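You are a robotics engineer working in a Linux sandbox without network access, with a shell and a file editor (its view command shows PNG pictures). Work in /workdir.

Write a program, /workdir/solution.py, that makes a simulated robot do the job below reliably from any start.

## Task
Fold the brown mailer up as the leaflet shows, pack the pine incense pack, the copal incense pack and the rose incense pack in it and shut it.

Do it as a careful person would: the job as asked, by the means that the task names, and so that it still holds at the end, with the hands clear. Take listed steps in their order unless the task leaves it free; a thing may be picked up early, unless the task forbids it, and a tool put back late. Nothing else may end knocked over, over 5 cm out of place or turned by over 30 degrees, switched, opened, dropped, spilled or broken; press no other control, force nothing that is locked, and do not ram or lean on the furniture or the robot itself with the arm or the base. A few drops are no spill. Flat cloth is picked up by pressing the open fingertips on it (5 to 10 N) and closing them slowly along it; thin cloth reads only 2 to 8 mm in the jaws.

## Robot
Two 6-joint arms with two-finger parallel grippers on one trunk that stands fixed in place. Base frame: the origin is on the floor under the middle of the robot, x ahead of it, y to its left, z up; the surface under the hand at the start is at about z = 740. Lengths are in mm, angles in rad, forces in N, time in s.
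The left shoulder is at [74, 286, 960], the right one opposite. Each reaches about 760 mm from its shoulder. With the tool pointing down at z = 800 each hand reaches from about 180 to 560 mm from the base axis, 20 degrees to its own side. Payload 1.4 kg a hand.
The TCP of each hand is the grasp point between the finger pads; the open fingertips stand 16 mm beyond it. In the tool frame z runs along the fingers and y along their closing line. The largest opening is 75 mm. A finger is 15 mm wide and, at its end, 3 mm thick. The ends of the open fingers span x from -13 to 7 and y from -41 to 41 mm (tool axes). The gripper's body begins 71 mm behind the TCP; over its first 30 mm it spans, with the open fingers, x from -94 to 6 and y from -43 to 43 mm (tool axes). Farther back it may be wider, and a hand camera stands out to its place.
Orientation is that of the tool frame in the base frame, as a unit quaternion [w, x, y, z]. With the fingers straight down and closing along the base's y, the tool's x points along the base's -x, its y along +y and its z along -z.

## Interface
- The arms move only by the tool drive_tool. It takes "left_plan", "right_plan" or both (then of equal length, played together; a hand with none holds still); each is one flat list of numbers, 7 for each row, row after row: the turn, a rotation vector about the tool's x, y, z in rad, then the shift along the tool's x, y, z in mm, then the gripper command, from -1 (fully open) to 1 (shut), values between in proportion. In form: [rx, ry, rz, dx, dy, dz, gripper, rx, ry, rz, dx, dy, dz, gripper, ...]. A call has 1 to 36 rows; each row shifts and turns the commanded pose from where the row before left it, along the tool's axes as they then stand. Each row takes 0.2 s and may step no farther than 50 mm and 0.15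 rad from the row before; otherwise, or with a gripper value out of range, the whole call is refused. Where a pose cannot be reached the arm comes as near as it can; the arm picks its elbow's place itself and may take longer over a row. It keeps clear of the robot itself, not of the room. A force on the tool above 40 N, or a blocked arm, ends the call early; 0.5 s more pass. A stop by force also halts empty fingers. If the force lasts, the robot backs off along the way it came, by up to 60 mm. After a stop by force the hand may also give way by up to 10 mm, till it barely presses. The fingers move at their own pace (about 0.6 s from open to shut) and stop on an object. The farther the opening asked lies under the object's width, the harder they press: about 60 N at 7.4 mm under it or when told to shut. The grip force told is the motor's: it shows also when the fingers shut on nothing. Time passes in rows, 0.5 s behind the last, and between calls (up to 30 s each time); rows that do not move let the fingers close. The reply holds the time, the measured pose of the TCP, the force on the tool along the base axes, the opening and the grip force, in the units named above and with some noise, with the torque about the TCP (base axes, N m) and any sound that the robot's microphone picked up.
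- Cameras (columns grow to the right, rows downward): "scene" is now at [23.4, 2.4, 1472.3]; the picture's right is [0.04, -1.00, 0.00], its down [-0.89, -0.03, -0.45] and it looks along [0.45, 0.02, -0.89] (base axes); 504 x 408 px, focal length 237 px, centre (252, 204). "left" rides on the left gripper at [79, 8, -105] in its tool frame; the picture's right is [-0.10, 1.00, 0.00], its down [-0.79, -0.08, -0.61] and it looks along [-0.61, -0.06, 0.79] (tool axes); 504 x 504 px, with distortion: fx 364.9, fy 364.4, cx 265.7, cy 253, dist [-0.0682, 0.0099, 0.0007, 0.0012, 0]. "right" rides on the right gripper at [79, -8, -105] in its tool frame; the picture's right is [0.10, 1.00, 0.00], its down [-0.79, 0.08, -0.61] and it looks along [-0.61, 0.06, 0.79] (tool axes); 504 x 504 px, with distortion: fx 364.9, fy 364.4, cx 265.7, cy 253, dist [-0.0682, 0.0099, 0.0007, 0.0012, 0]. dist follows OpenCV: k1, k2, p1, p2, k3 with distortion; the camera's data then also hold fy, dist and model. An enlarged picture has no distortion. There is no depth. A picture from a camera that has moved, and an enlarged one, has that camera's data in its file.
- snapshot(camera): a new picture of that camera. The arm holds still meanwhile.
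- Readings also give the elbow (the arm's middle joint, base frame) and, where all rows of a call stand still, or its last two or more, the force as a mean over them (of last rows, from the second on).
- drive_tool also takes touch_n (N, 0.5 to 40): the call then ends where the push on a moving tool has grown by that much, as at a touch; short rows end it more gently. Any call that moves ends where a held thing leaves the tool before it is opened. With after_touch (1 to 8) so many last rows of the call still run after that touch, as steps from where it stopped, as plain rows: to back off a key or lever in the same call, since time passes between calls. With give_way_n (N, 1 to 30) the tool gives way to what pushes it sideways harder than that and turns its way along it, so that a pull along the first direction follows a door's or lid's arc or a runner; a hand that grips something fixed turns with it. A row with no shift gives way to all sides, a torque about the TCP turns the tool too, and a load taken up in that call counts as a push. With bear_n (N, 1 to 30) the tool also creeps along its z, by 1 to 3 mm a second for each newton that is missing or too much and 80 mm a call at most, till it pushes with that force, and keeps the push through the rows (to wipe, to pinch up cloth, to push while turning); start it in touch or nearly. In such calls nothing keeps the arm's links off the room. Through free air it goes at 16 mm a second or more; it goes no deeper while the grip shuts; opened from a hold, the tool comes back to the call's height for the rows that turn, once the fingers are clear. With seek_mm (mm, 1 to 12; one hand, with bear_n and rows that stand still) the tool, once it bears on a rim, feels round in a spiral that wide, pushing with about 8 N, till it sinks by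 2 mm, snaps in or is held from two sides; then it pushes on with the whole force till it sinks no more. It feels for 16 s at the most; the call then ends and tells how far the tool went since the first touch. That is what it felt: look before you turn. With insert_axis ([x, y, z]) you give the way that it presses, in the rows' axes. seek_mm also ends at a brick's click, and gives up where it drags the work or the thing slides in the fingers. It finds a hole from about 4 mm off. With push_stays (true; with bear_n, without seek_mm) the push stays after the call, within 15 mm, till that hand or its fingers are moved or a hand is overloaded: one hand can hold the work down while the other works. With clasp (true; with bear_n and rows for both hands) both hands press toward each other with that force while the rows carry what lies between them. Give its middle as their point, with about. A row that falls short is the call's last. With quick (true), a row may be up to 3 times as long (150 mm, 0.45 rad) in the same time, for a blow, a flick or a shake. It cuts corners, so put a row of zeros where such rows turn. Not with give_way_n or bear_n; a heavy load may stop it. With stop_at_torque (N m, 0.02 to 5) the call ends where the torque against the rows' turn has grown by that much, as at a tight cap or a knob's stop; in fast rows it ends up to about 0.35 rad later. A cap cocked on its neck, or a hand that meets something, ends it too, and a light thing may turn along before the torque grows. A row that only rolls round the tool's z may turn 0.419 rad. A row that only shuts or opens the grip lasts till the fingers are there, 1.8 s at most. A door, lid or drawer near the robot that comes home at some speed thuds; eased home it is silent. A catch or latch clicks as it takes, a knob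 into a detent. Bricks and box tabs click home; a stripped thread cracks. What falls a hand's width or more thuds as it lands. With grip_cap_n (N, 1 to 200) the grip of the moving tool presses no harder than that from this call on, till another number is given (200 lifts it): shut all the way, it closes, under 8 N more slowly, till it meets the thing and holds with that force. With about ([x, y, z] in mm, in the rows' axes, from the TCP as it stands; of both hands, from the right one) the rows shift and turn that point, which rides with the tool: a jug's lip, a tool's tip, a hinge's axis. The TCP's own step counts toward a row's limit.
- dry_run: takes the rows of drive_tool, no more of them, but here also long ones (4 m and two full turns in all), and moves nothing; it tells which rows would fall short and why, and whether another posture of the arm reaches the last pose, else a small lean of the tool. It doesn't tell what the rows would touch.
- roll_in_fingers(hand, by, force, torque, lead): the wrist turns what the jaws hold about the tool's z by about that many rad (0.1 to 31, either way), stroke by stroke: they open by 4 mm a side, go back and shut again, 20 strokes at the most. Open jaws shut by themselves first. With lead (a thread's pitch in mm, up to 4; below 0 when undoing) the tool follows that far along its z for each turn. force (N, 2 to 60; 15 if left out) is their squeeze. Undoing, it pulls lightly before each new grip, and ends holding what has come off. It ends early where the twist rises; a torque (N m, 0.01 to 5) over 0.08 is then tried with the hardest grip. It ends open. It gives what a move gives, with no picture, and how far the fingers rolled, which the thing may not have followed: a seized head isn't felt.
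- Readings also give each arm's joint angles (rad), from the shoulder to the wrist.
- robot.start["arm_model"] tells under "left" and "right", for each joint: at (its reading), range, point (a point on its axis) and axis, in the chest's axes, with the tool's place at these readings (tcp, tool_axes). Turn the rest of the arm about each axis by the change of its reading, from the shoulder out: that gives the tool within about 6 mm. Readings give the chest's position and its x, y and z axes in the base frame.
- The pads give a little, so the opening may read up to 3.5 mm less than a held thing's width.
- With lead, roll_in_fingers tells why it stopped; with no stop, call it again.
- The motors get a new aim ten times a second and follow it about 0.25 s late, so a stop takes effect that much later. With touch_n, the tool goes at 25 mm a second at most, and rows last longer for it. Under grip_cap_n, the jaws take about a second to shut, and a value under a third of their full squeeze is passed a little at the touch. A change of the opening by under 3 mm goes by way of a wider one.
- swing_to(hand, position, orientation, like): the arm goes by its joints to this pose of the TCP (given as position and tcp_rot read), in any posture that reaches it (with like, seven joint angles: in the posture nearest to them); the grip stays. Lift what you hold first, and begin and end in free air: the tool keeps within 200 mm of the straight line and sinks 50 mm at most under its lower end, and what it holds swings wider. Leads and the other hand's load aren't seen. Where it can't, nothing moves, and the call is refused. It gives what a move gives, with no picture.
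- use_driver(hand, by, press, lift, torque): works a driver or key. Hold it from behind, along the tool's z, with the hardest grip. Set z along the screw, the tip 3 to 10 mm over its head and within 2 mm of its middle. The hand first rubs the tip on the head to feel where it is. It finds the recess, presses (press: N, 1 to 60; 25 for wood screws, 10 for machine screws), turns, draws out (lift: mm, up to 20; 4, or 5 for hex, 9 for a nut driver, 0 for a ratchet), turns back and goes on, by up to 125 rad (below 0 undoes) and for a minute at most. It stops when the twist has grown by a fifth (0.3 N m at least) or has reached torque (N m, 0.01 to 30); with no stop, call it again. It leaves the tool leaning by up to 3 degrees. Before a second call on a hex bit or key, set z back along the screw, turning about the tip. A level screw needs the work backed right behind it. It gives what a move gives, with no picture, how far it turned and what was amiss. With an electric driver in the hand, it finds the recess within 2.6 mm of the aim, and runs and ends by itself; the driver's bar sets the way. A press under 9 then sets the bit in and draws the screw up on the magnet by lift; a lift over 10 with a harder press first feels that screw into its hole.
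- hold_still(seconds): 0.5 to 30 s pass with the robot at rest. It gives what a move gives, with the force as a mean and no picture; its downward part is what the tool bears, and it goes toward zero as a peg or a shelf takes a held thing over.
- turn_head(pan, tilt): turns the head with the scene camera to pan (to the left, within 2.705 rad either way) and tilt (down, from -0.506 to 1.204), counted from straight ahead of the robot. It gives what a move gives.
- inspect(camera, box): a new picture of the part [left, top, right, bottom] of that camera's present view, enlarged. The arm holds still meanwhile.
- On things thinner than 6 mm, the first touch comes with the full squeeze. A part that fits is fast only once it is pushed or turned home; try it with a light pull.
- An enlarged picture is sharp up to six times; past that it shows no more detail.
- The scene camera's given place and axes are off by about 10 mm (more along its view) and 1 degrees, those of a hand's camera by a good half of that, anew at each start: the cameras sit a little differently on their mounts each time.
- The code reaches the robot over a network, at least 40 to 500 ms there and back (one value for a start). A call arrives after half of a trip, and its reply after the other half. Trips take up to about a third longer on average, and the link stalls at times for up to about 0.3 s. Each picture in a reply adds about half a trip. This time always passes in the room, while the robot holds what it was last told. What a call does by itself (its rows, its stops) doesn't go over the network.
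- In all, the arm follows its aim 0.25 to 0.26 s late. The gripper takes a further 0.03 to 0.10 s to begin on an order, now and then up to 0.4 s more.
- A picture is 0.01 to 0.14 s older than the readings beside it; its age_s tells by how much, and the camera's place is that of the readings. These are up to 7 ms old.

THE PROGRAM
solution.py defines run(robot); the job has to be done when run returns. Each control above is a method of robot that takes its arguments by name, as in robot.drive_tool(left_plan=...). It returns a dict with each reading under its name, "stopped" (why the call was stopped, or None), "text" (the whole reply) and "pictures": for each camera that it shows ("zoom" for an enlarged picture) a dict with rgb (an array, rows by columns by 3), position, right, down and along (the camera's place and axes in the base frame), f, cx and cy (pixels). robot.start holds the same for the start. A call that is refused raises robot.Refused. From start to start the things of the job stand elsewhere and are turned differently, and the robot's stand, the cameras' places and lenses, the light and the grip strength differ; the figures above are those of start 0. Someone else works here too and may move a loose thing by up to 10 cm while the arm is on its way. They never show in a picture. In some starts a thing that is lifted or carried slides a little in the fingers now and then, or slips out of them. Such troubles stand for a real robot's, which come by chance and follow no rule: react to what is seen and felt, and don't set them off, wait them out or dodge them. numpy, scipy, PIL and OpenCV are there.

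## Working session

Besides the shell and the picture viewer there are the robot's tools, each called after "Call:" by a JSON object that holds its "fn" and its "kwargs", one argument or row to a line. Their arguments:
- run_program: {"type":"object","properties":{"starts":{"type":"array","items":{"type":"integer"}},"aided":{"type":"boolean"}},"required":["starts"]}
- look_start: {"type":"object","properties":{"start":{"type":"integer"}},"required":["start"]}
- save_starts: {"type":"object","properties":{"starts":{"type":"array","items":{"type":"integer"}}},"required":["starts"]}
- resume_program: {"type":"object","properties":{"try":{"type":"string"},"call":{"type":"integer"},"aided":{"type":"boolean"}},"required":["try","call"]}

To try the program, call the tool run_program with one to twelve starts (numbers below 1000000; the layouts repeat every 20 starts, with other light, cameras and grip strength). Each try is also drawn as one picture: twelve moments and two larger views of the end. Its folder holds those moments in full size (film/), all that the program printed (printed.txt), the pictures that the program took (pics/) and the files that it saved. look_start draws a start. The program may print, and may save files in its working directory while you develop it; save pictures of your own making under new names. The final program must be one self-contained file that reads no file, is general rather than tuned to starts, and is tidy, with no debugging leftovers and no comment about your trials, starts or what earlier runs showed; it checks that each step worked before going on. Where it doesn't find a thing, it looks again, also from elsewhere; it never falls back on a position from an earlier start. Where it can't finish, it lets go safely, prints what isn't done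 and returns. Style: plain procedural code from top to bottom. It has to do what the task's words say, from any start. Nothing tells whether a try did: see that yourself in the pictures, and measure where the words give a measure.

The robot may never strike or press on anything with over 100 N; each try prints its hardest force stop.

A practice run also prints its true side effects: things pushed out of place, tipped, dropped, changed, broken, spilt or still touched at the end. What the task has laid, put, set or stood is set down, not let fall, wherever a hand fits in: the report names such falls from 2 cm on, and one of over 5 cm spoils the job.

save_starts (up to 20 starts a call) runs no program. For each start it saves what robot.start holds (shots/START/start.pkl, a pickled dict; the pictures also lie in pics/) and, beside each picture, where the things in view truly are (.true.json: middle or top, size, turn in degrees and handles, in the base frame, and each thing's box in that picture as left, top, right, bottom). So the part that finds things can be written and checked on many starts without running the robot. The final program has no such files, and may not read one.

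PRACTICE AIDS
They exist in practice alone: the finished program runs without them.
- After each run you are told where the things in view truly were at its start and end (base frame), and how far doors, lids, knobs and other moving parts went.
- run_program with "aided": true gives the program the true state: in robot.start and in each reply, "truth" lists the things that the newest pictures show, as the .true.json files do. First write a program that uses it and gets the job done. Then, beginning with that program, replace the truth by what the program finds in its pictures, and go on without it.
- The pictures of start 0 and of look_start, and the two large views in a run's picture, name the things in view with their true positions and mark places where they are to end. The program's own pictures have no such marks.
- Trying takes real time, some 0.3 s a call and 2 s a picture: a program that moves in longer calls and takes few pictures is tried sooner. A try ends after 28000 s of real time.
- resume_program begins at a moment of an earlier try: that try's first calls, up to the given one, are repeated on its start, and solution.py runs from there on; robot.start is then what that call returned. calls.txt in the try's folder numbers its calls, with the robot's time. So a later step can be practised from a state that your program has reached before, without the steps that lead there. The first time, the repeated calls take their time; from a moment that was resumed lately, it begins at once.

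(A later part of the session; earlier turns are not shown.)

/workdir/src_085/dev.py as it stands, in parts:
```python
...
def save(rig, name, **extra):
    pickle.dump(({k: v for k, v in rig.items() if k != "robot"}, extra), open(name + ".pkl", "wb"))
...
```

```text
truly, at the start (base frame, mm): brown mailer middle [362.0, -10.0, 741.0], turned -93.0 degrees; pine incense pack middle [450.0, 313.0, 748.0], turned -72.0 degrees; brown mailer inside top [366.0, -10.0, 743.0], turned -93.0 degrees; copal incense pack middle [530.0, -226.0, 748.0], turned -79.0 degrees; rose incense pack middle [392.0, -311.0, 748.0], turned -89.0 degrees; brown mailer left front ear middle [286.0, 124.0, 741.0], turned to -0.0 degrees (shut 90.0, open 0.0); brown mailer left outer wall middle [369.0, 139.0, 741.0], turned to -0.0 degrees (shut 90.0, open 0.0); brown mailer front wall middle [279.0, -6.0, 741.0], turned to -0.0 degrees (shut 90.0, open 0.0); brown mailer left wall top middle [370.0, 177.0, 741.0], turned to -0.0 degrees (shut 90.0, open 0.0); brown mailer left back ear middle [449.0, 117.0, 741.0], turned to 0.0 degrees (shut 90.0, open 0.0); brown mailer back wall middle [445.0, -14.0, 741.0], turned to -0.0 degrees (shut 90.0, open 0.0); brown mailer left inner wall middle [372.0, 215.0, 741.0], turned to -0.0 degrees (shut 90.0, open 0.0); mould wall middle [315.0, -455.0, 763.0], turned -90.0 degrees; mould wall middle [346.0, -455.0, 763.0], turned -90.0 degrees; mould wall middle [377.0, -455.0, 763.0], turned -90.0 degrees; brown mailer right front ear middle [275.0, -137.0, 741.0], turned to -0.0 degrees (shut 90.0, open 0.0)
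truly, at the end (base frame, mm): brown mailer middle [371.0, 6.0, 741.0], turned -96.0 degrees; pine incense pack middle [383.0, 6.0, 751.0], turned 172.0 degrees; copal incense pack middle [376.0, 16.0, 767.0], turned -9.0 degrees; mould wall middle [315.0, -455.0, 763.0], turned -90.0 degrees; mould wall middle [346.0, -455.0, 763.0], turned -90.0 degrees; mould wall middle [377.0, -455.0, 763.0], turned -90.0 degrees; mould wall middle [408.0, -455.0, 763.0], turned -90.0 degrees; parts rack middle [420.0, -455.0, 749.0], turned -90.0 degrees; rammer middle [446.0, -455.0, 771.0], turned -90.0 degrees; rammer middle [486.0, -455.0, 771.0], turned -90.0 degrees; brown mailer right wall top middle [359.0, -104.0, 813.0], turned to 86.0 degrees (shut 90.0, open 0.0); brown mailer left wall top middle [382.0, 116.0, 813.0], turned to 88.0 degrees (shut 90.0, open 0.0); brown mailer left front ear middle [352.0, 119.0, 777.0], turned to 89.4 degrees (shut 90.0, open 0.0); brown mailer right outer wall middle [359.0, -107.0, 777.0], turned to 89.6 degrees (shut 90.0, open 0.0); brown mailer right front ear middle [329.0, -100.0, 777.0], turned to 89.4 degrees (shut 90.0, open 0.0); rammer middle [526.0, -455.0, 771.0], turned -90.0 degrees
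truly, parts that move: brown mailer left front ear turns from 90 (shut) to 0 (open) degrees: -0 at the start, -0 to 107.3 on the way, 89.4 at the end; brown mailer left outer wall turns from 90 (shut) to 0 (open) degrees: -0 at the start, -0.2 to 90.1 on the way, 89.6 at the end; brown mailer front wall turns from 90 (shut) to 0 (open) degrees: -0 at the start, -0 to 109 on the way, 84.2 at the end; brown mailer left wall top turns from 90 (shut) to 0 (open) degrees: -0 at the start, -3.2 to 89.2 on the way, 88 at the end; brown mailer left back ear turns from 90 (shut) to 0 (open) degrees: 0 at the start, 0 to 113.3 on the way, 89.4 at the end; brown mailer back wall turns from 90 (shut) to 0 (open) degrees: -0 at the start, -0.4 to 106.6 on the way, 91 at the end; brown mailer left inner wall turns from 90 (shut) to 0 (open) degrees: -0 at the start, -0 to 148.1 on the way, 91.4 at the end; brown mailer right front ear turns from 90 (shut) to 0 (open) degrees: -0 at the start, -0 to 109.5 on the way, 89.4 at the end
slide was cut short: stopped in row 7 (left hand): the force on the tool passed its limit at 40 N (the readings are from after the stop); the commanded pose is now the measured one
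The mailer is folded, packed and shut.

start 304: the program ran to its end; ended at 849 s after 501 calls; force stops 1, the hardest at 40 N; side effects: none; picture: runs/085_start304/film.png
truly, at the start (base frame, mm): brown mailer middle [353.0, -4.0, 741.0], turned -89.0 degrees; pine incense pack middle [460.0, 311.0, 748.0], turned -107.0 degrees; brown mailer inside top [357.0, -3.0, 743.0], turned -89.0 degrees; copal incense pack middle [556.0, -210.0, 748.0], turned -102.0 degrees; rose incense pack middle [509.0, -299.0, 748.0], turned 102.0 degrees; brown mailer right front ear middle [275.0, -136.0, 741.0], turned to -0.0 degrees (shut 90.0, open 0.0); brown mailer right outer wall middle [356.0, -152.0, 741.0], turned to -0.0 degrees (shut 90.0, open 0.0); brown mailer right wall top middle [357.0, -191.0, 741.0], turned to -0.0 degrees (shut 90.0, open 0.0); brown mailer right inner wall middle [358.0, -229.0, 741.0], turned to -0.0 degrees (shut 90.0, open 0.0); brown mailer right back ear middle [437.0, -133.0, 741.0], turned to 0.0 degrees (shut 90.0, open 0.0); brown mailer front wall middle [271.0, -5.0, 741.0], turned to -0.0 degrees (shut 90.0, open 0.0); brown mailer left front ear middle [270.0, 126.0, 741.0], turned to -0.0 degrees (shut 90.0, open 0.0); brown mailer left outer wall middle [351.0, 145.0, 741.0], turned to -0.0 degrees (shut 90.0, open 0.0); brown mailer left wall top middle [350.0, 184.0, 741.0], turned to -0.0 degrees (shut 90.0, open 0.0); brown mailer left inner wall middle [349.0, 222.0, 741.0], turned to -0.0 degrees (shut 90.0, open 0.0); brown mailer left back ear middle [432.0, 129.0, 741.0], turned to 0.0 degrees (shut 90.0, open 0.0)
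truly, at the end (base frame, mm): brown mailer middle [372.0, -1.0, 741.0], turned -95.0 degrees; pine incense pack middle [380.0, 2.0, 751.0], turned 176.0 degrees; mould wall middle [315.0, -455.0, 763.0], turned -90.0 degrees; mould wall middle [346.0, -455.0, 763.0], turned -90.0 degrees; mould wall middle [377.0, -455.0, 763.0], turned -90.0 degrees; mould wall middle [408.0, -455.0, 763.0], turned -90.0 degrees; rammer middle [446.0, -455.0, 771.0], turned -90.0 degrees; parts rack middle [420.0, -455.0, 749.0], turned -90.0 degrees; rammer middle [486.0, -455.0, 771.0], turned -90.0 degrees; brown mailer right wall top middle [362.0, -110.0, 813.0], turned to 85.9 degrees (shut 90.0, open 0.0); brown mailer left wall top middle [382.0, 109.0, 813.0], turned to 88.4 degrees (shut 90.0, open 0.0); rammer middle [526.0, -455.0, 771.0], turned -90.0 degrees; brown mailer right outer wall middle [361.0, -114.0, 777.0], turned to 89.6 degrees (shut 90.0, open 0.0); brown mailer left front ear middle [352.0, 112.0, 777.0], turned to 89.4 degrees (shut 90.0, open 0.0); brown mailer right front ear middle [332.0, -108.0, 777.0], turned to 89.4 degrees (shut 90.0, open 0.0); brown mailer right inner wall middle [362.0, -107.0, 778.0], turned to 93.5 degrees (shut 90.0, open 0.0)
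truly, parts that move: brown mailer right front ear turns from 90 (shut) to 0 (open) degrees: -0 at the start, -0.7 to 117.1 on the way, 89.4 at the end; brown mailer right outer wall turns from 90 (shut) to 0 (open) degrees: -0 at the start, -0.2 to 90.1 on the way, 89.6 at the end; brown mailer right wall top turns from 90 (shut) to 0 (open) degrees: -0 at the start, -2.5 to 86.9 on the way, 85.9 at the end; brown mailer right inner wall turns from 90 (shut) to 0 (open) degrees: -0 at the start, -0.1 to 148.7 on the way, 93.5 at the end; brown mailer right back ear turns from 90 (shut) to 0 (open) degrees: 0 at the start, -0.4 to 115.3 on the way, 89.4 at the end; brown mailer front wall turns from 90 (shut) to 0 (open) degrees: -0 at the start, -0 to 111 on the way, 85 at the end; brown mailer left front ear turns from 90 (shut) to 0 (open) degrees: -0 at the start, -0 to 111.9 on the way, 89.4 at the end; brown mailer left outer wall turns from 90 (shut) to 0 (open) degrees: -0 at the start, -0.2 to 90.1 on the way, 89.6 at the end
The mailer is folded, packed and shut.

start 305: the program ran to its end; ended at 899 s after 510 calls; force stops 1, the hardest at 40 N; side effects: none; picture: runs/085_start305/film.png
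truly, at the start (base frame, mm): brown mailer middle [337.0, 71.0, 741.0], turned -64.0 degrees; pine incense pack middle [410.0, 349.0, 748.0], turned -62.0 degrees; brown mailer inside top [340.0, 72.0, 743.0], turned -64.0 degrees; copal incense pack middle [548.0, -174.0, 748.0], turned -74.0 degrees; rose incense pack middle [443.0, -265.0, 748.0], turned -85.0 degrees; mould wall middle [315.0, -455.0, 763.0], turned -90.0 degrees; mould wall middle [346.0, -455.0, 763.0], turned -90.0 degrees; mould wall middle [377.0, -455.0, 763.0], turned -90.0 degrees; brown mailer left back ear middle [353.0, 224.0, 741.0], turned to 0.0 degrees (shut 90.0, open 0.0); brown mailer back wall middle [412.0, 107.0, 741.0], turned to -0.0 degrees (shut 90.0, open 0.0); brown mailer left outer wall middle [272.0, 205.0, 741.0], turned to -0.0 degrees (shut 90.0, open 0.0); mould wall middle [408.0, -455.0, 763.0], turned -90.0 degrees; brown mailer left lid wing middle [428.0, 257.0, 741.0], turned to 0.0 degrees (shut 90.0, open 0.0); brown mailer left wall top middle [255.0, 240.0, 741.0], turned to -0.0 degrees (shut 90.0, open 0.0); brown mailer lid middle [485.0, 142.0, 741.0], turned to -0.0 degrees (shut 90.0, open 0.0); parts rack middle [420.0, -455.0, 749.0], turned -90.0 degrees
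truly, at the end (base frame, mm): brown mailer middle [382.0, -4.0, 741.0], turned -95.0 degrees; pine incense pack middle [384.0, -9.0, 751.0], turned 174.0 degrees; mould wall middle [346.0, -455.0, 763.0], turned -90.0 degrees; mould wall middle [315.0, -455.0, 763.0], turned -90.0 degrees; mould wall middle [377.0, -455.0, 763.0], turned -90.0 degrees; mould wall middle [408.0, -455.0, 763.0], turned -90.0 degrees; rammer middle [446.0, -455.0, 771.0], turned -90.0 degrees; parts rack middle [420.0, -455.0, 749.0], turned -90.0 degrees; rammer middle [486.0, -455.0, 771.0], turned -90.0 degrees; brown mailer right wall top middle [373.0, -114.0, 813.0], turned to 86.1 degrees (shut 90.0, open 0.0); brown mailer left wall top middle [391.0, 106.0, 812.0], turned to 91.7 degrees (shut 90.0, open 0.0); rammer middle [526.0, -455.0, 771.0], turned -90.0 degrees; brown mailer right outer wall middle [373.0, -117.0, 777.0], turned to 89.6 degrees (shut 90.0, open 0.0); brown mailer right front ear middle [344.0, -112.0, 777.0], turned to 89.4 degrees (shut 90.0, open 0.0); brown mailer left outer wall middle [391.0, 109.0, 777.0], turned to 89.6 degrees (shut 90.0, open 0.0); brown mailer right inner wall middle [374.0, -110.0, 778.0], turned to 93.3 degrees (shut 90.0, open 0.0)
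truly, parts that move: brown mailer left back ear turns from 90 (shut) to 0 (open) degrees: 0 at the start, 0 to 120.2 on the way, 89.4 at the end; brown mailer back wall turns from 90 (shut) to 0 (open) degrees: -0 at the start, -0.4 to 105.9 on the way, 91 at the end; brown mailer left outer wall turns from 90 (shut) to 0 (open) degrees: -0 at the start, -0.2 to 90.1 on the way, 89.6 at the end; brown mailer left lid wing turns from 90 (shut) to 0 (open) degrees: 0 at the start, 0 to 172 on the way, 90.9 at the end; brown mailer left wall top turns from 90 (shut) to 0 (open) degrees: -0 at the start, -3.1 to 92.5 on the way, 91.7 at the end; brown mailer lid turns from 90 (shut) to 0 (open) degrees: -0 at the start, -5.1 to 91.9 on the way, 91.7 at the end; brown mailer left inner wall turns from 90 (shut) to 0 (open) degrees: -0 at the start, -0 to 145 on the way, 87.7 at the end; brown mailer left front ear turns from 90 (shut) to 0 (open) degrees: -0 at the start, -0 to 116.1 on the way, 89.4 at the end
The mailer is folded, packed and shut.

start 306: the program ran to its end; ended at 917 s after 526 calls; force stops 0; side effects: none; picture: runs/085_start306/film.png
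truly, at the start (base frame, mm): brown mailer middle [357.0, 61.0, 741.0], turned -95.0 degrees; pine incense pack middle [392.0, 395.0, 748.0], turned -60.0 degrees; brown mailer inside top [361.0, 60.0, 743.0], turned -95.0 degrees; copal incense pack middle [500.0, -152.0, 748.0], turned -90.0 degrees; rose incense pack middle [519.0, -214.0, 748.0], turned -89.0 degrees; mould wall middle [315.0, -405.0, 763.0], turned -90.0 degrees; mould wall middle [346.0, -405.0, 763.0], turned -90.0 degrees; brown mailer left outer wall middle [370.0, 209.0, 741.0], turned to -0.0 degrees (shut 90.0, open 0.0); mould wall middle [377.0, -405.0, 763.0], turned -90.0 degrees; brown mailer left front ear middle [287.0, 198.0, 741.0], turned to -0.0 degrees (shut 90.0, open 0.0); brown mailer left wall top middle [373.0, 248.0, 741.0], turned to -0.0 degrees (shut 90.0, open 0.0); brown mailer left back ear middle [449.0, 184.0, 741.0], turned to 0.0 degrees (shut 90.0, open 0.0); mould wall middle [408.0, -405.0, 763.0], turned -90.0 degrees; brown mailer left inner wall middle [376.0, 286.0, 741.0], turned to -0.0 degrees (shut 90.0, open 0.0); brown mailer front wall middle [274.0, 68.0, 741.0], turned to -0.0 degrees (shut 90.0, open 0.0); parts rack middle [420.0, -405.0, 749.0], turned -90.0 degrees
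truly, at the end (base frame, mm): brown mailer middle [380.0, -3.0, 741.0], turned -94.0 degrees; pine incense pack middle [400.0, 10.0, 751.0], turned 170.0 degrees; copal incense pack middle [390.0, -1.0, 767.0], turned -11.0 degrees; rose incense pack middle [385.0, -10.0, 783.0], turned -8.0 degrees; mould wall middle [346.0, -405.0, 763.0], turned -90.0 degrees; mould wall middle [315.0, -405.0, 763.0], turned -90.0 degrees; mould wall middle [377.0, -405.0, 763.0], turned -90.0 degrees; mould wall middle [408.0, -405.0, 763.0], turned -90.0 degrees; rammer middle [446.0, -405.0, 771.0], turned -90.0 degrees; parts rack middle [420.0, -405.0, 749.0], turned -90.0 degrees; rammer middle [486.0, -405.0, 771.0], turned -90.0 degrees; rammer middle [526.0, -405.0, 771.0], turned -90.0 degrees; brown mailer right wall top middle [372.0, -113.0, 813.0], turned to 87.9 degrees (shut 90.0, open 0.0); brown mailer left wall top middle [387.0, 107.0, 813.0], turned to 88.8 degrees (shut 90.0, open 0.0); brown mailer right outer wall middle [372.0, -116.0, 777.0], turned to 89.6 degrees (shut 90.0, open 0.0); brown mailer right front ear middle [340.0, -111.0, 778.0], turned to 89.3 degrees (shut 90.0, open 0.0)
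truly, parts that move: brown mailer left outer wall turns from 90 (shut) to 0 (open) degrees: -0 at the start, -0.2 to 90.1 on the way, 89.6 at the end; brown mailer left front ear turns from 90 (shut) to 0 (open) degrees: -0 at the start, -0 to 116.7 on the way, 89.3 at the end; brown mailer left wall top turns from 90 (shut) to 0 (open) degrees: -0 at the start, -2.2 to 89.7 on the way, 88.8 at the end; brown mailer left back ear turns from 90 (shut) to 0 (open) degrees: 0 at the start, -0.2 to 118.8 on the way, 89.4 at the end; brown mailer left inner wall turns from 90 (shut) to 0 (open) degrees: -0 at the start, -0 to 149.8 on the way, 90.7 at the end; brown mailer front wall turns from 90 (shut) to 0 (open) degrees: -0 at the start, -0 to 107.6 on the way, 82.1 at the end; brown mailer back wall turns from 90 (shut) to 0 (open) degrees: -0 at the start, -0.4 to 105.5 on the way, 91 at the end; brown mailer left lid wing turns from 90 (shut) to 0 (open) degrees: 0 at the start, 0 to 172 on the way, 89.1 at the end
The mailer is folded, packed and shut.

start 307: the program ran to its end; ended at 937 s after 479 calls; force stops 0; side effects: none; picture: runs/085_start307/film.png
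truly, at the start (base frame, mm): brown mailer middle [365.0, 4.0, 741.0], turned -93.0 degrees; pine incense pack middle [397.0, 336.0, 748.0], turned -79.0 degrees; brown mailer inside top [369.0, 4.0, 743.0], turned -93.0 degrees; copal incense pack middle [611.0, -210.0, 748.0], turned -64.0 degrees; rose incense pack middle [531.0, -310.0, 748.0], turned 91.0 degrees; mould wall middle [315.0, -455.0, 763.0], turned -90.0 degrees; mould wall middle [346.0, -455.0, 763.0], turned -90.0 degrees; mould wall middle [377.0, -455.0, 763.0], turned -90.0 degrees; mould wall middle [408.0, -455.0, 763.0], turned -90.0 degrees; rammer middle [446.0, -455.0, 771.0], turned -90.0 degrees; parts rack middle [420.0, -455.0, 749.0], turned -90.0 degrees; rammer middle [486.0, -455.0, 771.0], turned -90.0 degrees; brown mailer left front ear middle [290.0, 138.0, 741.0], turned to -0.0 degrees (shut 90.0, open 0.0); brown mailer front wall middle [282.0, 8.0, 741.0], turned to 0.0 degrees (shut 90.0, open 0.0); rammer middle [526.0, -455.0, 771.0], turned -90.0 degrees; brown mailer left outer wall middle [372.0, 153.0, 741.0], turned to -0.0 degrees (shut 90.0, open 0.0)
truly, at the end (base frame, mm): brown mailer middle [375.0, -2.0, 741.0], turned -96.0 degrees; pine incense pack middle [388.0, -2.0, 751.0], turned 174.0 degrees; copal incense pack middle [381.0, 9.0, 767.0], turned -7.0 degrees; mould wall middle [346.0, -455.0, 763.0], turned -90.0 degrees; mould wall middle [315.0, -455.0, 763.0], turned -90.0 degrees; mould wall middle [377.0, -455.0, 763.0], turned -90.0 degrees; mould wall middle [408.0, -455.0, 763.0], turned -90.0 degrees; rammer middle [446.0, -455.0, 771.0], turned -90.0 degrees; parts rack middle [420.0, -455.0, 749.0], turned -90.0 degrees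; rammer middle [486.0, -455.0, 771.0], turned -90.0 degrees; brown mailer right wall top middle [364.0, -111.0, 813.0], turned to 87.9 degrees (shut 90.0, open 0.0); rammer middle [526.0, -455.0, 771.0], turned -90.0 degrees; brown mailer left wall top middle [386.0, 108.0, 813.0], turned to 88.1 degrees (shut 90.0, open 0.0); brown mailer right outer wall middle [364.0, -115.0, 777.0], turned to 89.6 degrees (shut 90.0, open 0.0); brown mailer right front ear middle [335.0, -108.0, 777.0], turned to 89.4 degrees (shut 90.0, open 0.0); brown mailer right inner wall middle [364.0, -108.0, 778.0], turned to 91.5 degrees (shut 90.0, open 0.0)
truly, parts that move: brown mailer left front ear turns from 90 (shut) to 0 (open) degrees: -0 at the start, -0 to 115.8 on the way, 89.4 at the end; brown mailer front wall turns from 90 (shut) to 0 (open) degrees: 0 at the start, 0 to 111 on the way, 85.3 at the end; brown mailer left outer wall turns from 90 (shut) to 0 (open) degrees: -0 at the start, -0.2 to 90.2 on the way, 89.6 at the end; brown mailer right inner wall turns from 90 (shut) to 0 (open) degrees: -0 at the start, -0 to 144.3 on the way, 91.5 at the end; brown mailer left inner wall turns from 90 (shut) to 0 (open) degrees: -0 at the start, -0 to 139.9 on the way, 91.3 at the end; brown mailer left wall top turns from 90 (shut) to 0 (open) degrees: -0 at the start, -2.3 to 90.2 on the way, 88.1 at the end; brown mailer left back ear turns from 90 (shut) to 0 (open) degrees: 0 at the start, -0.2 to 118.3 on the way, 89.4 at the end; brown mailer back wall turns from 90 (shut) to 0 (open) degrees: -0 at the start, -0.8 to 106.7 on the way, 91.1 at the end
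The mailer is folded, packed and shut.

start 308: the program ran to its end; ended at 882 s after 510 calls; force stops 1, the hardest at 40 N; side effects: none; picture: runs/085_start308/film.png
truly, at the start (base frame, mm): brown mailer middle [307.0, 23.0, 741.0], turned -80.0 degrees; pine incense pack middle [469.0, 274.0, 748.0], turned -106.0 degrees; brown mailer inside top [311.0, 23.0, 743.0], turned -80.0 degrees; copal incense pack middle [509.0, -173.0, 748.0], turned -78.0 degrees; rose incense pack middle [535.0, -290.0, 748.0], turned 65.0 degrees; brown mailer right inner wall middle [347.0, -199.0, 741.0], turned to -0.0 degrees (shut 90.0, open 0.0); brown mailer right wall top middle [340.0, -162.0, 741.0], turned to -0.0 degrees (shut 90.0, open 0.0); brown mailer right outer wall middle [333.0, -124.0, 741.0], turned to -0.0 degrees (shut 90.0, open 0.0); brown mailer right front ear middle [250.0, -120.0, 741.0], turned to -0.0 degrees (shut 90.0, open 0.0); brown mailer right back ear middle [410.0, -92.0, 741.0], turned to 0.0 degrees (shut 90.0, open 0.0); brown mailer left outer wall middle [280.0, 169.0, 741.0], turned to -0.0 degrees (shut 90.0, open 0.0); brown mailer left back ear middle [364.0, 166.0, 741.0], turned to 0.0 degrees (shut 90.0, open 0.0); brown mailer left wall top middle [273.0, 208.0, 741.0], turned to -0.0 degrees (shut 90.0, open 0.0); brown mailer right lid wing middle [490.0, -74.0, 741.0], turned to 0.0 degrees (shut 90.0, open 0.0); brown mailer left front ear middle [203.0, 137.0, 741.0], turned to -0.0 degrees (shut 90.0, open 0.0); brown mailer left inner wall middle [267.0, 245.0, 741.0], turned to -0.0 degrees (shut 90.0, open 0.0)
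truly, at the end (base frame, mm): brown mailer middle [379.0, 6.0, 741.0], turned -92.0 degrees; pine incense pack middle [388.0, 6.0, 751.0], turned 178.0 degrees; mould wall middle [346.0, -455.0, 763.0], turned -90.0 degrees; mould wall middle [315.0, -455.0, 763.0], turned -90.0 degrees; mould wall middle [377.0, -455.0, 763.0], turned -90.0 degrees; mould wall middle [408.0, -455.0, 763.0], turned -90.0 degrees; rammer middle [446.0, -455.0, 771.0], turned -90.0 degrees; parts rack middle [420.0, -455.0, 749.0], turned -90.0 degrees; rammer middle [486.0, -455.0, 771.0], turned -90.0 degrees; brown mailer left wall top middle [383.0, 116.0, 813.0], turned to 87.1 degrees (shut 90.0, open 0.0); brown mailer right wall top middle [374.0, -104.0, 813.0], turned to 87.5 degrees (shut 90.0, open 0.0); rammer middle [526.0, -455.0, 771.0], turned -90.0 degrees; brown mailer left front ear middle [354.0, 117.0, 777.0], turned to 89.4 degrees (shut 90.0, open 0.0); brown mailer left outer wall middle [383.0, 120.0, 777.0], turned to 89.6 degrees (shut 90.0, open 0.0); brown mailer right outer wall middle [374.0, -107.0, 777.0], turned to 89.6 degrees (shut 90.0, open 0.0); brown mailer right front ear middle [345.0, -103.0, 777.0], turned to 89.4 degrees (shut 90.0, open 0.0)
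truly, parts that move: brown mailer right inner wall turns from 90 (shut) to 0 (open) degrees: -0 at the start, -0.1 to 147.4 on the way, 91.9 at the end; brown mailer right wall top turns from 90 (shut) to 0 (open) degrees: -0 at the start, -2.8 to 91.5 on the way, 87.5 at the end; brown mailer right outer wall turns from 90 (shut) to 0 (open) degrees: -0 at the start, -0.2 to 90.1 on the way, 89.6 at the end; brown mailer right front ear turns from 90 (shut) to 0 (open) degrees: -0 at the start, -0 to 117.4 on the way, 89.4 at the end; brown mailer right back ear turns from 90 (shut) to 0 (open) degrees: 0 at the start, 0 to 116.1 on the way, 89.4 at the end; brown mailer left outer wall turns from 90 (shut) to 0 (open) degrees: -0 at the start, -0.2 to 90.1 on the way, 89.6 at the end; brown mailer left back ear turns from 90 (shut) to 0 (open) degrees: 0 at the start, 0 to 112.7 on the way, 89.4 at the end; brown mailer left wall top turns from 90 (shut) to 0 (open) degrees: -0 at the start, -3.6 to 90 on the way, 87.1 at the end
The mailer is folded, packed and shut.

start 309: the program ran to its end; ended at 902 s after 516 calls; force stops 1, the hardest at 40 N; side effects: none; picture: runs/085_start309/film.png
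truly, at the start (base frame, mm): brown mailer middle [303.0, -95.0, 741.0], turned -90.0 degrees; pine incense pack middle [250.0, 259.0, 748.0], turned -83.0 degrees; brown mailer inside top [307.0, -95.0, 743.0], turned -90.0 degrees; copal incense pack middle [486.0, -298.0, 748.0], turned -96.0 degrees; rose incense pack middle [450.0, -368.0, 748.0], turned -91.0 degrees; brown mailer left front ear middle [222.0, 37.0, 741.0], turned to -0.0 degrees (shut 90.0, open 0.0); brown mailer left outer wall middle [304.0, 54.0, 741.0], turned to -0.0 degrees (shut 90.0, open 0.0); brown mailer left wall top middle [304.0, 93.0, 741.0], turned to -0.0 degrees (shut 90.0, open 0.0); brown mailer front wall middle [220.0, -94.0, 741.0], turned to -0.0 degrees (shut 90.0, open 0.0); brown mailer left back ear middle [385.0, 35.0, 741.0], turned to 0.0 degrees (shut 90.0, open 0.0); brown mailer left inner wall middle [304.0, 131.0, 741.0], turned to -0.0 degrees (shut 90.0, open 0.0); brown mailer right outer wall middle [302.0, -244.0, 741.0], turned to -0.0 degrees (shut 90.0, open 0.0); brown mailer right wall top middle [301.0, -283.0, 741.0], turned to -0.0 degrees (shut 90.0, open 0.0); brown mailer right back ear middle [383.0, -226.0, 741.0], turned to 0.0 degrees (shut 90.0, open 0.0); brown mailer right inner wall middle [301.0, -320.0, 741.0], turned to -0.0 degrees (shut 90.0, open 0.0); brown mailer back wall middle [386.0, -95.0, 741.0], turned to -0.0 degrees (shut 90.0, open 0.0)
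truly, at the end (base frame, mm): brown mailer middle [378.0, -1.0, 741.0], turned -96.0 degrees; pine incense pack middle [388.0, -1.0, 751.0], turned 175.0 degrees; brown mailer right wall top middle [367.0, -111.0, 813.0], turned to 87.1 degrees (shut 90.0, open 0.0); mould wall middle [327.0, -555.0, 763.0], turned -90.0 degrees; mould wall middle [358.0, -555.0, 763.0], turned -90.0 degrees; mould wall middle [296.0, -555.0, 763.0], turned -90.0 degrees; brown mailer left wall top middle [389.0, 108.0, 813.0], turned to 88.2 degrees (shut 90.0, open 0.0); rammer middle [396.0, -555.0, 771.0], turned -90.0 degrees; mould wall middle [265.0, -555.0, 763.0], turned -90.0 degrees; brown mailer right outer wall middle [366.0, -114.0, 777.0], turned to 89.6 degrees (shut 90.0, open 0.0); parts rack middle [370.0, -555.0, 749.0], turned -90.0 degrees; brown mailer left front ear middle [359.0, 111.0, 778.0], turned to 89.4 degrees (shut 90.0, open 0.0); brown mailer right front ear middle [336.0, -108.0, 778.0], turned to 89.4 degrees (shut 90.0, open 0.0); blue t-shirt middle [439.0, 540.0, 742.0], its own corners (two of the hem, then the upper outer ends) [[179.0, 722.0, 742.0], [179.0, 358.0, 743.0], [566.0, 265.0, 743.0], [566.0, 815.0, 743.0]], the middle of its top edge [663.0, 540.0, 742.0], 100% lying open; brown mailer right inner wall middle [367.0, -107.0, 778.0], turned to 92.3 degrees (shut 90.0, open 0.0); brown mailer left outer wall middle [390.0, 111.0, 777.0], turned to 89.6 degrees (shut 90.0, open 0.0)
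truly, parts that move: brown mailer left front ear turns from 90 (shut) to 0 (open) degrees: -0 at the start, -0 to 116.7 on the way, 89.4 at the end; brown mailer left outer wall turns from 90 (shut) to 0 (open) degrees: -0 at the start, -0.2 to 90.1 on the way, 89.6 at the end; brown mailer left wall top turns from 90 (shut) to 0 (open) degrees: -0 at the start, -2.5 to 89.7 on the way, 88.2 at the end; brown mailer front wall turns from 90 (shut) to 0 (open) degrees: -0 at the start, -0 to 110.3 on the way, 83.7 at the end; brown mailer left back ear turns from 90 (shut) to 0 (open) degrees: 0 at the start, -0.4 to 116.9 on the way, 89.4 at the end; brown mailer left inner wall turns from 90 (shut) to 0 (open) degrees: -0 at the start, -0 to 146.5 on the way, 91.2 at the end; brown mailer right outer wall turns from 90 (shut) to 0 (open) degrees: -0 at the start, -0.2 to 90.1 on the way, 89.6 at the end; brown mailer right wall top turns from 90 (shut) to 0 (open) degrees: -0 at the start, -3.3 to 87.9 on the way, 87.1 at the end
The mailer is folded, packed and shut.

start 310: the program ran to its end; ended at 938 s after 504 calls; force stops 1, the hardest at 40 N; side effects: none; picture: runs/085_start310/film.png
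truly, at the start (base frame, mm): brown mailer middle [315.0, -61.0, 741.0], turned -88.0 degrees; pine incense pack middle [275.0, 279.0, 748.0], turned -88.0 degrees; brown mailer inside top [319.0, -61.0, 743.0], turned -88.0 degrees; copal incense pack middle [514.0, -308.0, 748.0], turned -92.0 degrees; rose incense pack middle [418.0, -365.0, 748.0], turned -91.0 degrees; brown mailer right wall top middle [321.0, -249.0, 741.0], turned to -0.0 degrees (shut 90.0, open 0.0); brown mailer right outer wall middle [320.0, -210.0, 741.0], turned to -0.0 degrees (shut 90.0, open 0.0); brown mailer right inner wall middle [323.0, -287.0, 741.0], turned to -0.0 degrees (shut 90.0, open 0.0); brown mailer right front ear middle [238.0, -195.0, 741.0], turned to -0.0 degrees (shut 90.0, open 0.0); brown mailer right back ear middle [401.0, -189.0, 741.0], turned to 0.0 degrees (shut 90.0, open 0.0); brown mailer left front ear middle [229.0, 66.0, 741.0], turned to -0.0 degrees (shut 90.0, open 0.0); brown mailer left outer wall middle [309.0, 87.0, 741.0], turned to -0.0 degrees (shut 90.0, open 0.0); brown mailer left wall top middle [308.0, 126.0, 741.0], turned to -0.0 degrees (shut 90.0, open 0.0); brown mailer front wall middle [232.0, -64.0, 741.0], turned to -0.0 degrees (shut 90.0, open 0.0); brown mailer left back ear middle [391.0, 72.0, 741.0], turned to 0.0 degrees (shut 90.0, open 0.0); brown mailer left inner wall middle [307.0, 164.0, 741.0], turned to -0.0 degrees (shut 90.0, open 0.0)
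truly, at the end (base frame, mm): brown mailer middle [379.0, 0.0, 741.0], turned -94.0 degrees; pine incense pack middle [387.0, 0.0, 751.0], turned 176.0 degrees; mould wall middle [327.0, -555.0, 763.0], turned -90.0 degrees; mould wall middle [358.0, -555.0, 763.0], turned -90.0 degrees; mould wall middle [296.0, -555.0, 763.0], turned -90.0 degrees; brown mailer left wall top middle [386.0, 110.0, 813.0], turned to 88.7 degrees (shut 90.0, open 0.0); brown mailer right wall top middle [371.0, -110.0, 813.0], turned to 88.5 degrees (shut 90.0, open 0.0); rammer middle [396.0, -555.0, 771.0], turned -90.0 degrees; mould wall middle [265.0, -555.0, 763.0], turned -90.0 degrees; brown mailer left front ear middle [356.0, 112.0, 778.0], turned to 89.3 degrees (shut 90.0, open 0.0); parts rack middle [370.0, -555.0, 749.0], turned -90.0 degrees; brown mailer left outer wall middle [387.0, 113.0, 777.0], turned to 89.6 degrees (shut 90.0, open 0.0); brown mailer right outer wall middle [371.0, -113.0, 777.0], turned to 89.6 degrees (shut 90.0, open 0.0); brown mailer right front ear middle [340.0, -108.0, 778.0], turned to 89.3 degrees (shut 90.0, open 0.0); rammer middle [436.0, -555.0, 771.0], turned -90.0 degrees; brown mailer left inner wall middle [386.0, 106.0, 778.0], turned to 90.7 degrees (shut 90.0, open 0.0)
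truly, parts that move: brown mailer right wall top turns from 90 (shut) to 0 (open) degrees: -0 at the start, -3.5 to 90.4 on the way, 88.5 at the end; brown mailer right outer wall turns from 90 (shut) to 0 (open) degrees: -0 at the start, -0.2 to 90.2 on the way, 89.6 at the end; brown mailer right inner wall turns from 90 (shut) to 0 (open) degrees: -0 at the start, -0 to 146.9 on the way, 91 at the end; brown mailer right front ear turns from 90 (shut) to 0 (open) degrees: -0 at the start, -0 to 116.2 on the way, 89.3 at the end; brown mailer right back ear turns from 90 (shut) to 0 (open) degrees: 0 at the start, 0 to 112.8 on the way, 89.4 at the end; brown mailer left front ear turns from 90 (shut) to 0 (open) degrees: -0 at the start, -0 to 112.2 on the way, 89.3 at the end; brown mailer left outer wall turns from 90 (shut) to 0 (open) degrees: -0 at the start, -0.2 to 90.1 on the way, 89.6 at the end; brown mailer left wall top turns from 90 (shut) to 0 (open) degrees: -0 at the start, -3.5 to 90.9 on the way, 88.7 at the end
The mailer is folded, packed and shut.

start 311: the program ran to its end; ended at 965 s after 536 calls; force stops 2, the hardest at 40 N; side effects: none; picture: runs/085_start311/film.png
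truly, at the start (base frame, mm): brown mailer middle [309.0, 12.0, 741.0], turned -75.0 degrees; pine incense pack middle [444.0, 289.0, 748.0], turned -70.0 degrees; brown mailer inside top [312.0, 13.0, 743.0], turned -75.0 degrees; copal incense pack middle [556.0, -207.0, 748.0], turned -87.0 degrees; rose incense pack middle [500.0, -268.0, 748.0], turned -91.0 degrees; brown mailer left back ear middle [352.0, 160.0, 741.0], turned to 0.0 degrees (shut 90.0, open 0.0); brown mailer left outer wall middle [269.0, 156.0, 741.0], turned to -0.0 degrees (shut 90.0, open 0.0); brown mailer back wall middle [389.0, 34.0, 741.0], turned to -0.0 degrees (shut 90.0, open 0.0); brown mailer left wall top middle [259.0, 193.0, 741.0], turned to -0.0 degrees (shut 90.0, open 0.0); brown mailer left front ear middle [195.0, 116.0, 741.0], turned to -0.0 degrees (shut 90.0, open 0.0); brown mailer left lid wing middle [432.0, 178.0, 741.0], turned to 0.0 degrees (shut 90.0, open 0.0); brown mailer front wall middle [229.0, -10.0, 741.0], turned to -0.0 degrees (shut 90.0, open 0.0); brown mailer left inner wall middle [249.0, 230.0, 741.0], turned to -0.0 degrees (shut 90.0, open 0.0); brown mailer lid middle [467.0, 55.0, 741.0], turned to -0.0 degrees (shut 90.0, open 0.0); mould wall middle [315.0, -455.0, 763.0], turned -90.0 degrees; mould wall middle [346.0, -455.0, 763.0], turned -90.0 degrees
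truly, at the end (base frame, mm): brown mailer middle [381.0, -1.0, 741.0], turned -95.0 degrees; pine incense pack middle [391.0, 2.0, 751.0], turned 173.0 degrees; copal incense pack middle [384.0, -3.0, 767.0], turned -7.0 degrees; mould wall middle [346.0, -455.0, 763.0], turned -90.0 degrees; mould wall middle [315.0, -455.0, 763.0], turned -90.0 degrees; mould wall middle [377.0, -455.0, 763.0], turned -90.0 degrees; mould wall middle [408.0, -455.0, 763.0], turned -90.0 degrees; rammer middle [446.0, -455.0, 771.0], turned -90.0 degrees; parts rack middle [420.0, -455.0, 749.0], turned -90.0 degrees; rammer middle [486.0, -455.0, 771.0], turned -90.0 degrees; brown mailer right wall top middle [372.0, -111.0, 813.0], turned to 86.8 degrees (shut 90.0, open 0.0); brown mailer left wall top middle [390.0, 109.0, 813.0], turned to 87.1 degrees (shut 90.0, open 0.0); rammer middle [526.0, -455.0, 771.0], turned -90.0 degrees; brown mailer left front ear middle [358.0, 111.0, 778.0], turned to 89.3 degrees (shut 90.0, open 0.0); brown mailer right outer wall middle [372.0, -114.0, 777.0], turned to 89.6 degrees (shut 90.0, open 0.0); brown mailer right front ear middle [340.0, -108.0, 778.0], turned to 89.3 degrees (shut 90.0, open 0.0)
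truly, parts that move: brown mailer left back ear turns from 90 (shut) to 0 (open) degrees: 0 at the start, -0.6 to 119.3 on the way, 89.4 at the end; brown mailer left outer wall turns from 90 (shut) to 0 (open) degrees: -0 at the start, -0.2 to 90.2 on the way, 89.6 at the end; brown mailer back wall turns from 90 (shut) to 0 (open) degrees: -0 at the start, -0.4 to 105.8 on the way, 91.1 at the end; brown mailer left wall top turns from 90 (shut) to 0 (open) degrees: -0 at the start, -2.1 to 89.8 on the way, 87.1 at the end; brown mailer left front ear turns from 90 (shut) to 0 (open) degrees: -0 at the start, -1.1 to 116.7 on the way, 89.3 at the end; brown mailer left lid wing turns from 90 (shut) to 0 (open) degrees: 0 at the start, 0 to 172 on the way, 92.8 at the end; brown mailer front wall turns from 90 (shut) to 0 (open) degrees: -0 at the start, -0 to 103.1 on the way, 81.5 at the end; brown mailer left inner wall turns from 90 (shut) to 0 (open) degrees: -0 at the start, -0 to 151.5 on the way, 92.4 at the end
raise_front was cut short: stopped in row 1 (left hand): the arm was blocked (hand on something outside); the commanded pose is now the measured one
The mailer is folded, packed and shut.
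```

```bash
cd /workdir; ls runs/085_start300 runs/085_start300/film; cat runs/085_start3*/printed.txt | cut -c1-160; python3 - <<'E'
import glob
from PIL import Image, ImageDraw
sheet = Image.new('RGB', (4*504, 3*408))
for k, d in enumerate(sorted(glob.glob('runs/085_start3*'))):
    z = sorted(glob.glob(d+'/pics/*_zoom.png'))[-1]
    im = Image.open(z).convert('RGB').crop((80,70,430,353)).resize((504,408)); ImageDraw.Draw(im).text((5,5), d[-3:]+' '+z[-12:], fill='yellow')
    sheet.paste(im, (k%4*504, k//4*408))
sheet.save('/tmp/end085.png')
E
cmp solution.py final_085.py && echo same; grep -n "open(\|start [0-9]\|DEBUG\|truth" solution.py | head
```

```text
runs/085_start300:
calls.txt
film
film.png
pics
printed.txt
solution.py

runs/085_start300/film:
00_0s.png
01_35s.png
02_73s.png
03_118s.png
04_167s.png
05_245s.png
06_309s.png
07_426s.png
08_585s.png
09_720s.png
10_848s.png
11_985s.png
The mailer is folded, packed and shut.
The mailer is folded, packed and shut.
The mailer is folded, packed and shut.
slide was cut short: stopped in row 7 (left hand): the force on the tool passed its limit at 40 N (the readings are from after the stop); the commanded pose is 
The mailer is folded, packed and shut.
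The mailer is folded, packed and shut.
The mailer is folded, packed and shut.
The mailer is folded, packed and shut.
The mailer is folded, packed and shut.
The mailer is folded, packed and shut.
The mailer is folded, packed and shut.
The mailer is folded, packed and shut.
raise_front was cut short: stopped in row 1 (left hand): the arm was blocked (hand on something outside); the commanded pose is now the measured one
The mailer is folded, packed and shut.
same
```

View /tmp/end085.png

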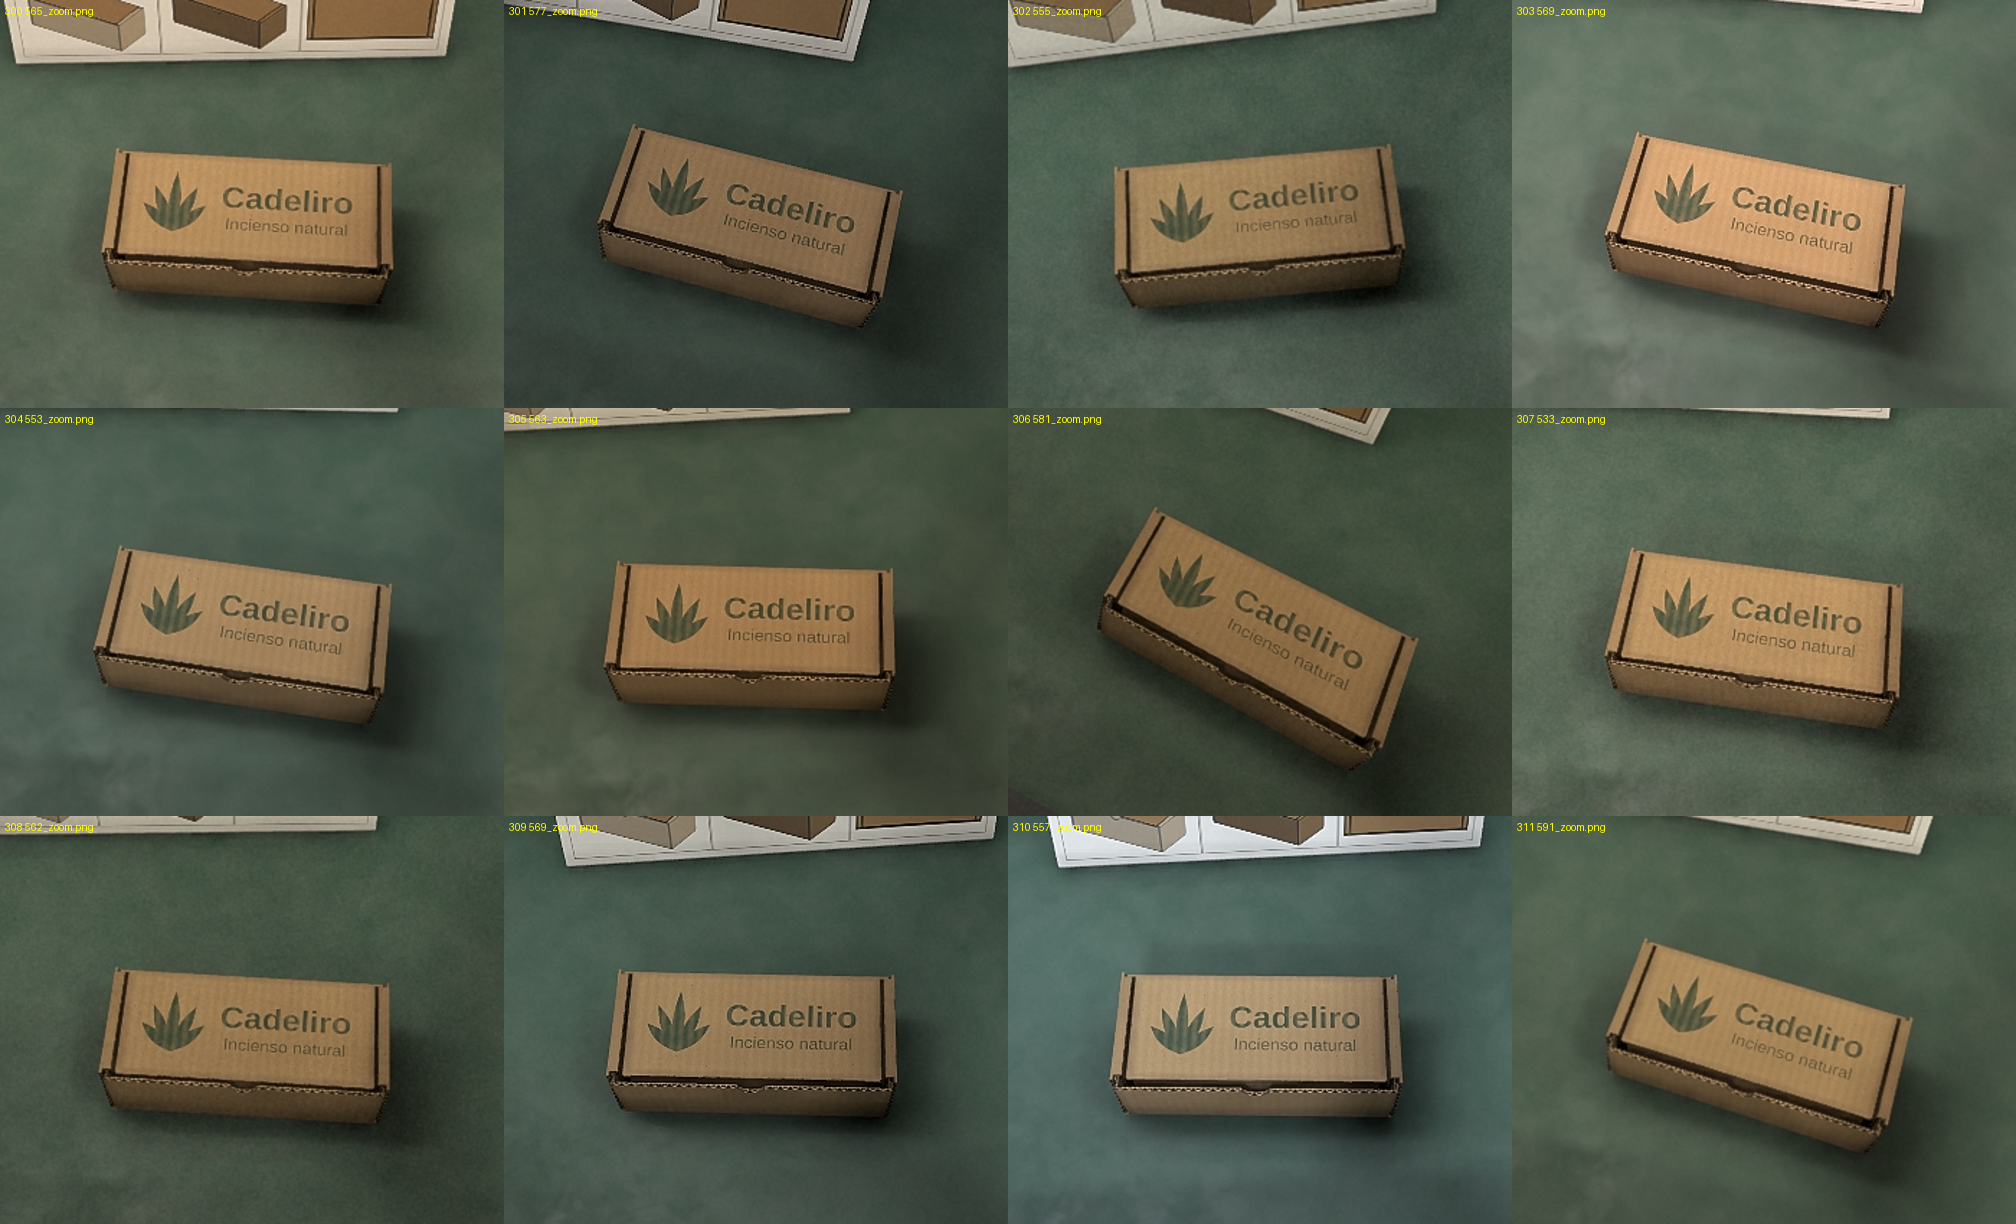

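View /workdir/runs/085_start311/film.png

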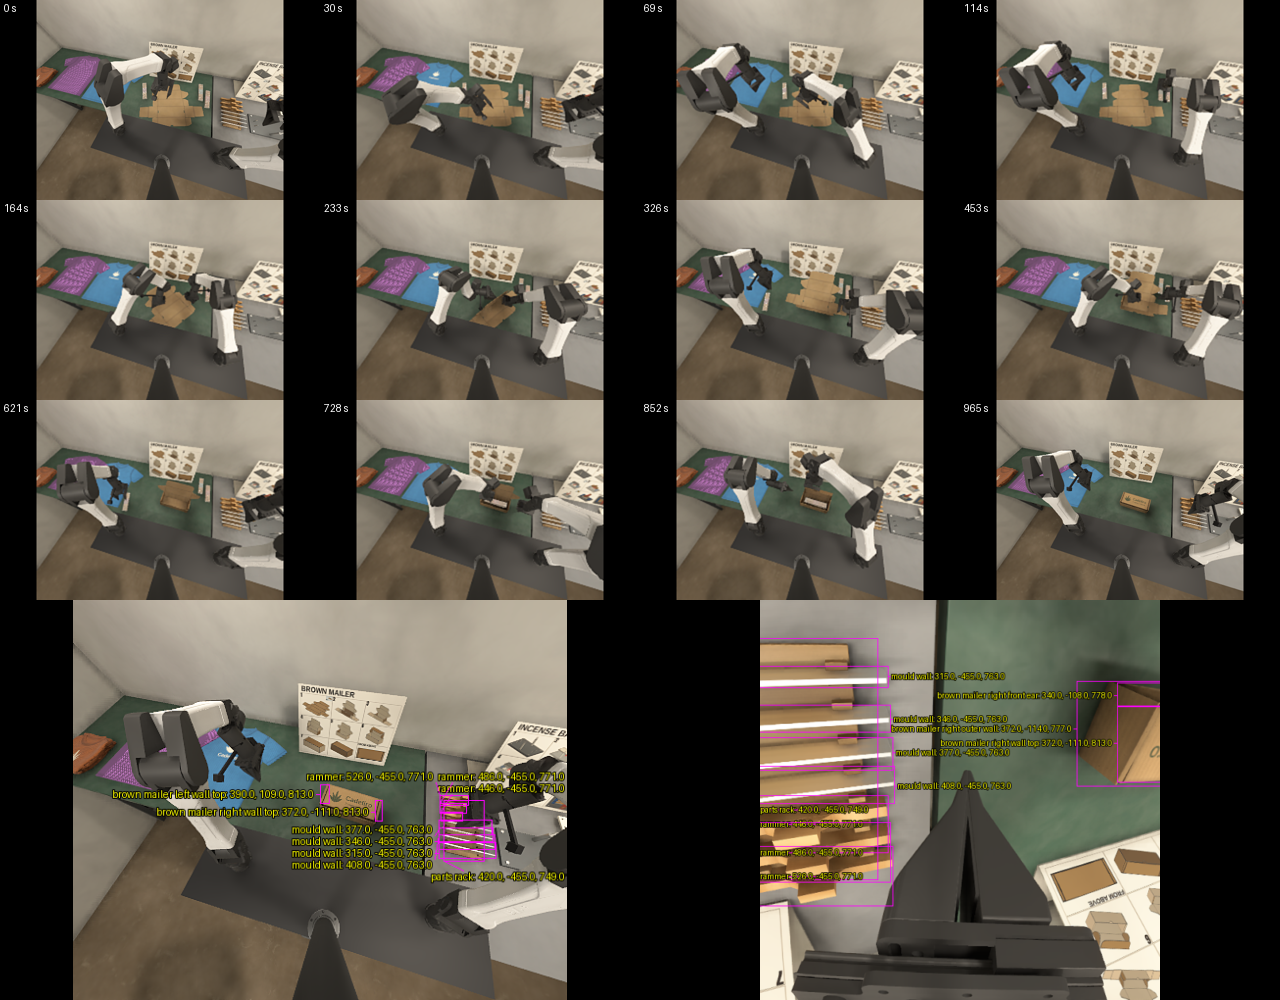

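```bash
cd /workdir; python3 - <<'E'
import glob
from PIL import Image, ImageDraw
sheet = Image.new('RGB', (4*504, 3*330))
for k, d in enumerate(sorted(glob.glob('runs/085_start3*'))):
    z = sorted(glob.glob(d+'/film/11_*.png'))[-1]
    im = Image.open(z).convert('RGB'); w,h = im.size
    im = im.crop((int(w*.2),int(h*.2),int(w*.92),int(h*.78))).resize((504,330), Image.LANCZOS); ImageDraw.Draw(im).text((5,5), d[-3:], fill='yellow')
    sheet.paste(im, (k%4*504, k//4*330))
sheet.save('/tmp/table085.png')
E
grep -i -H "stop\|block\|left the\|slip" runs/085_start3*/calls.txt | cut -c1-230 | head -40; sed -n 100,102p runs/085_start311/calls.txt | cut -c1-200
```

```text
100 142.4 s drive_tool
101 145.7 s drive_tool
102 145.8 s inspect
```

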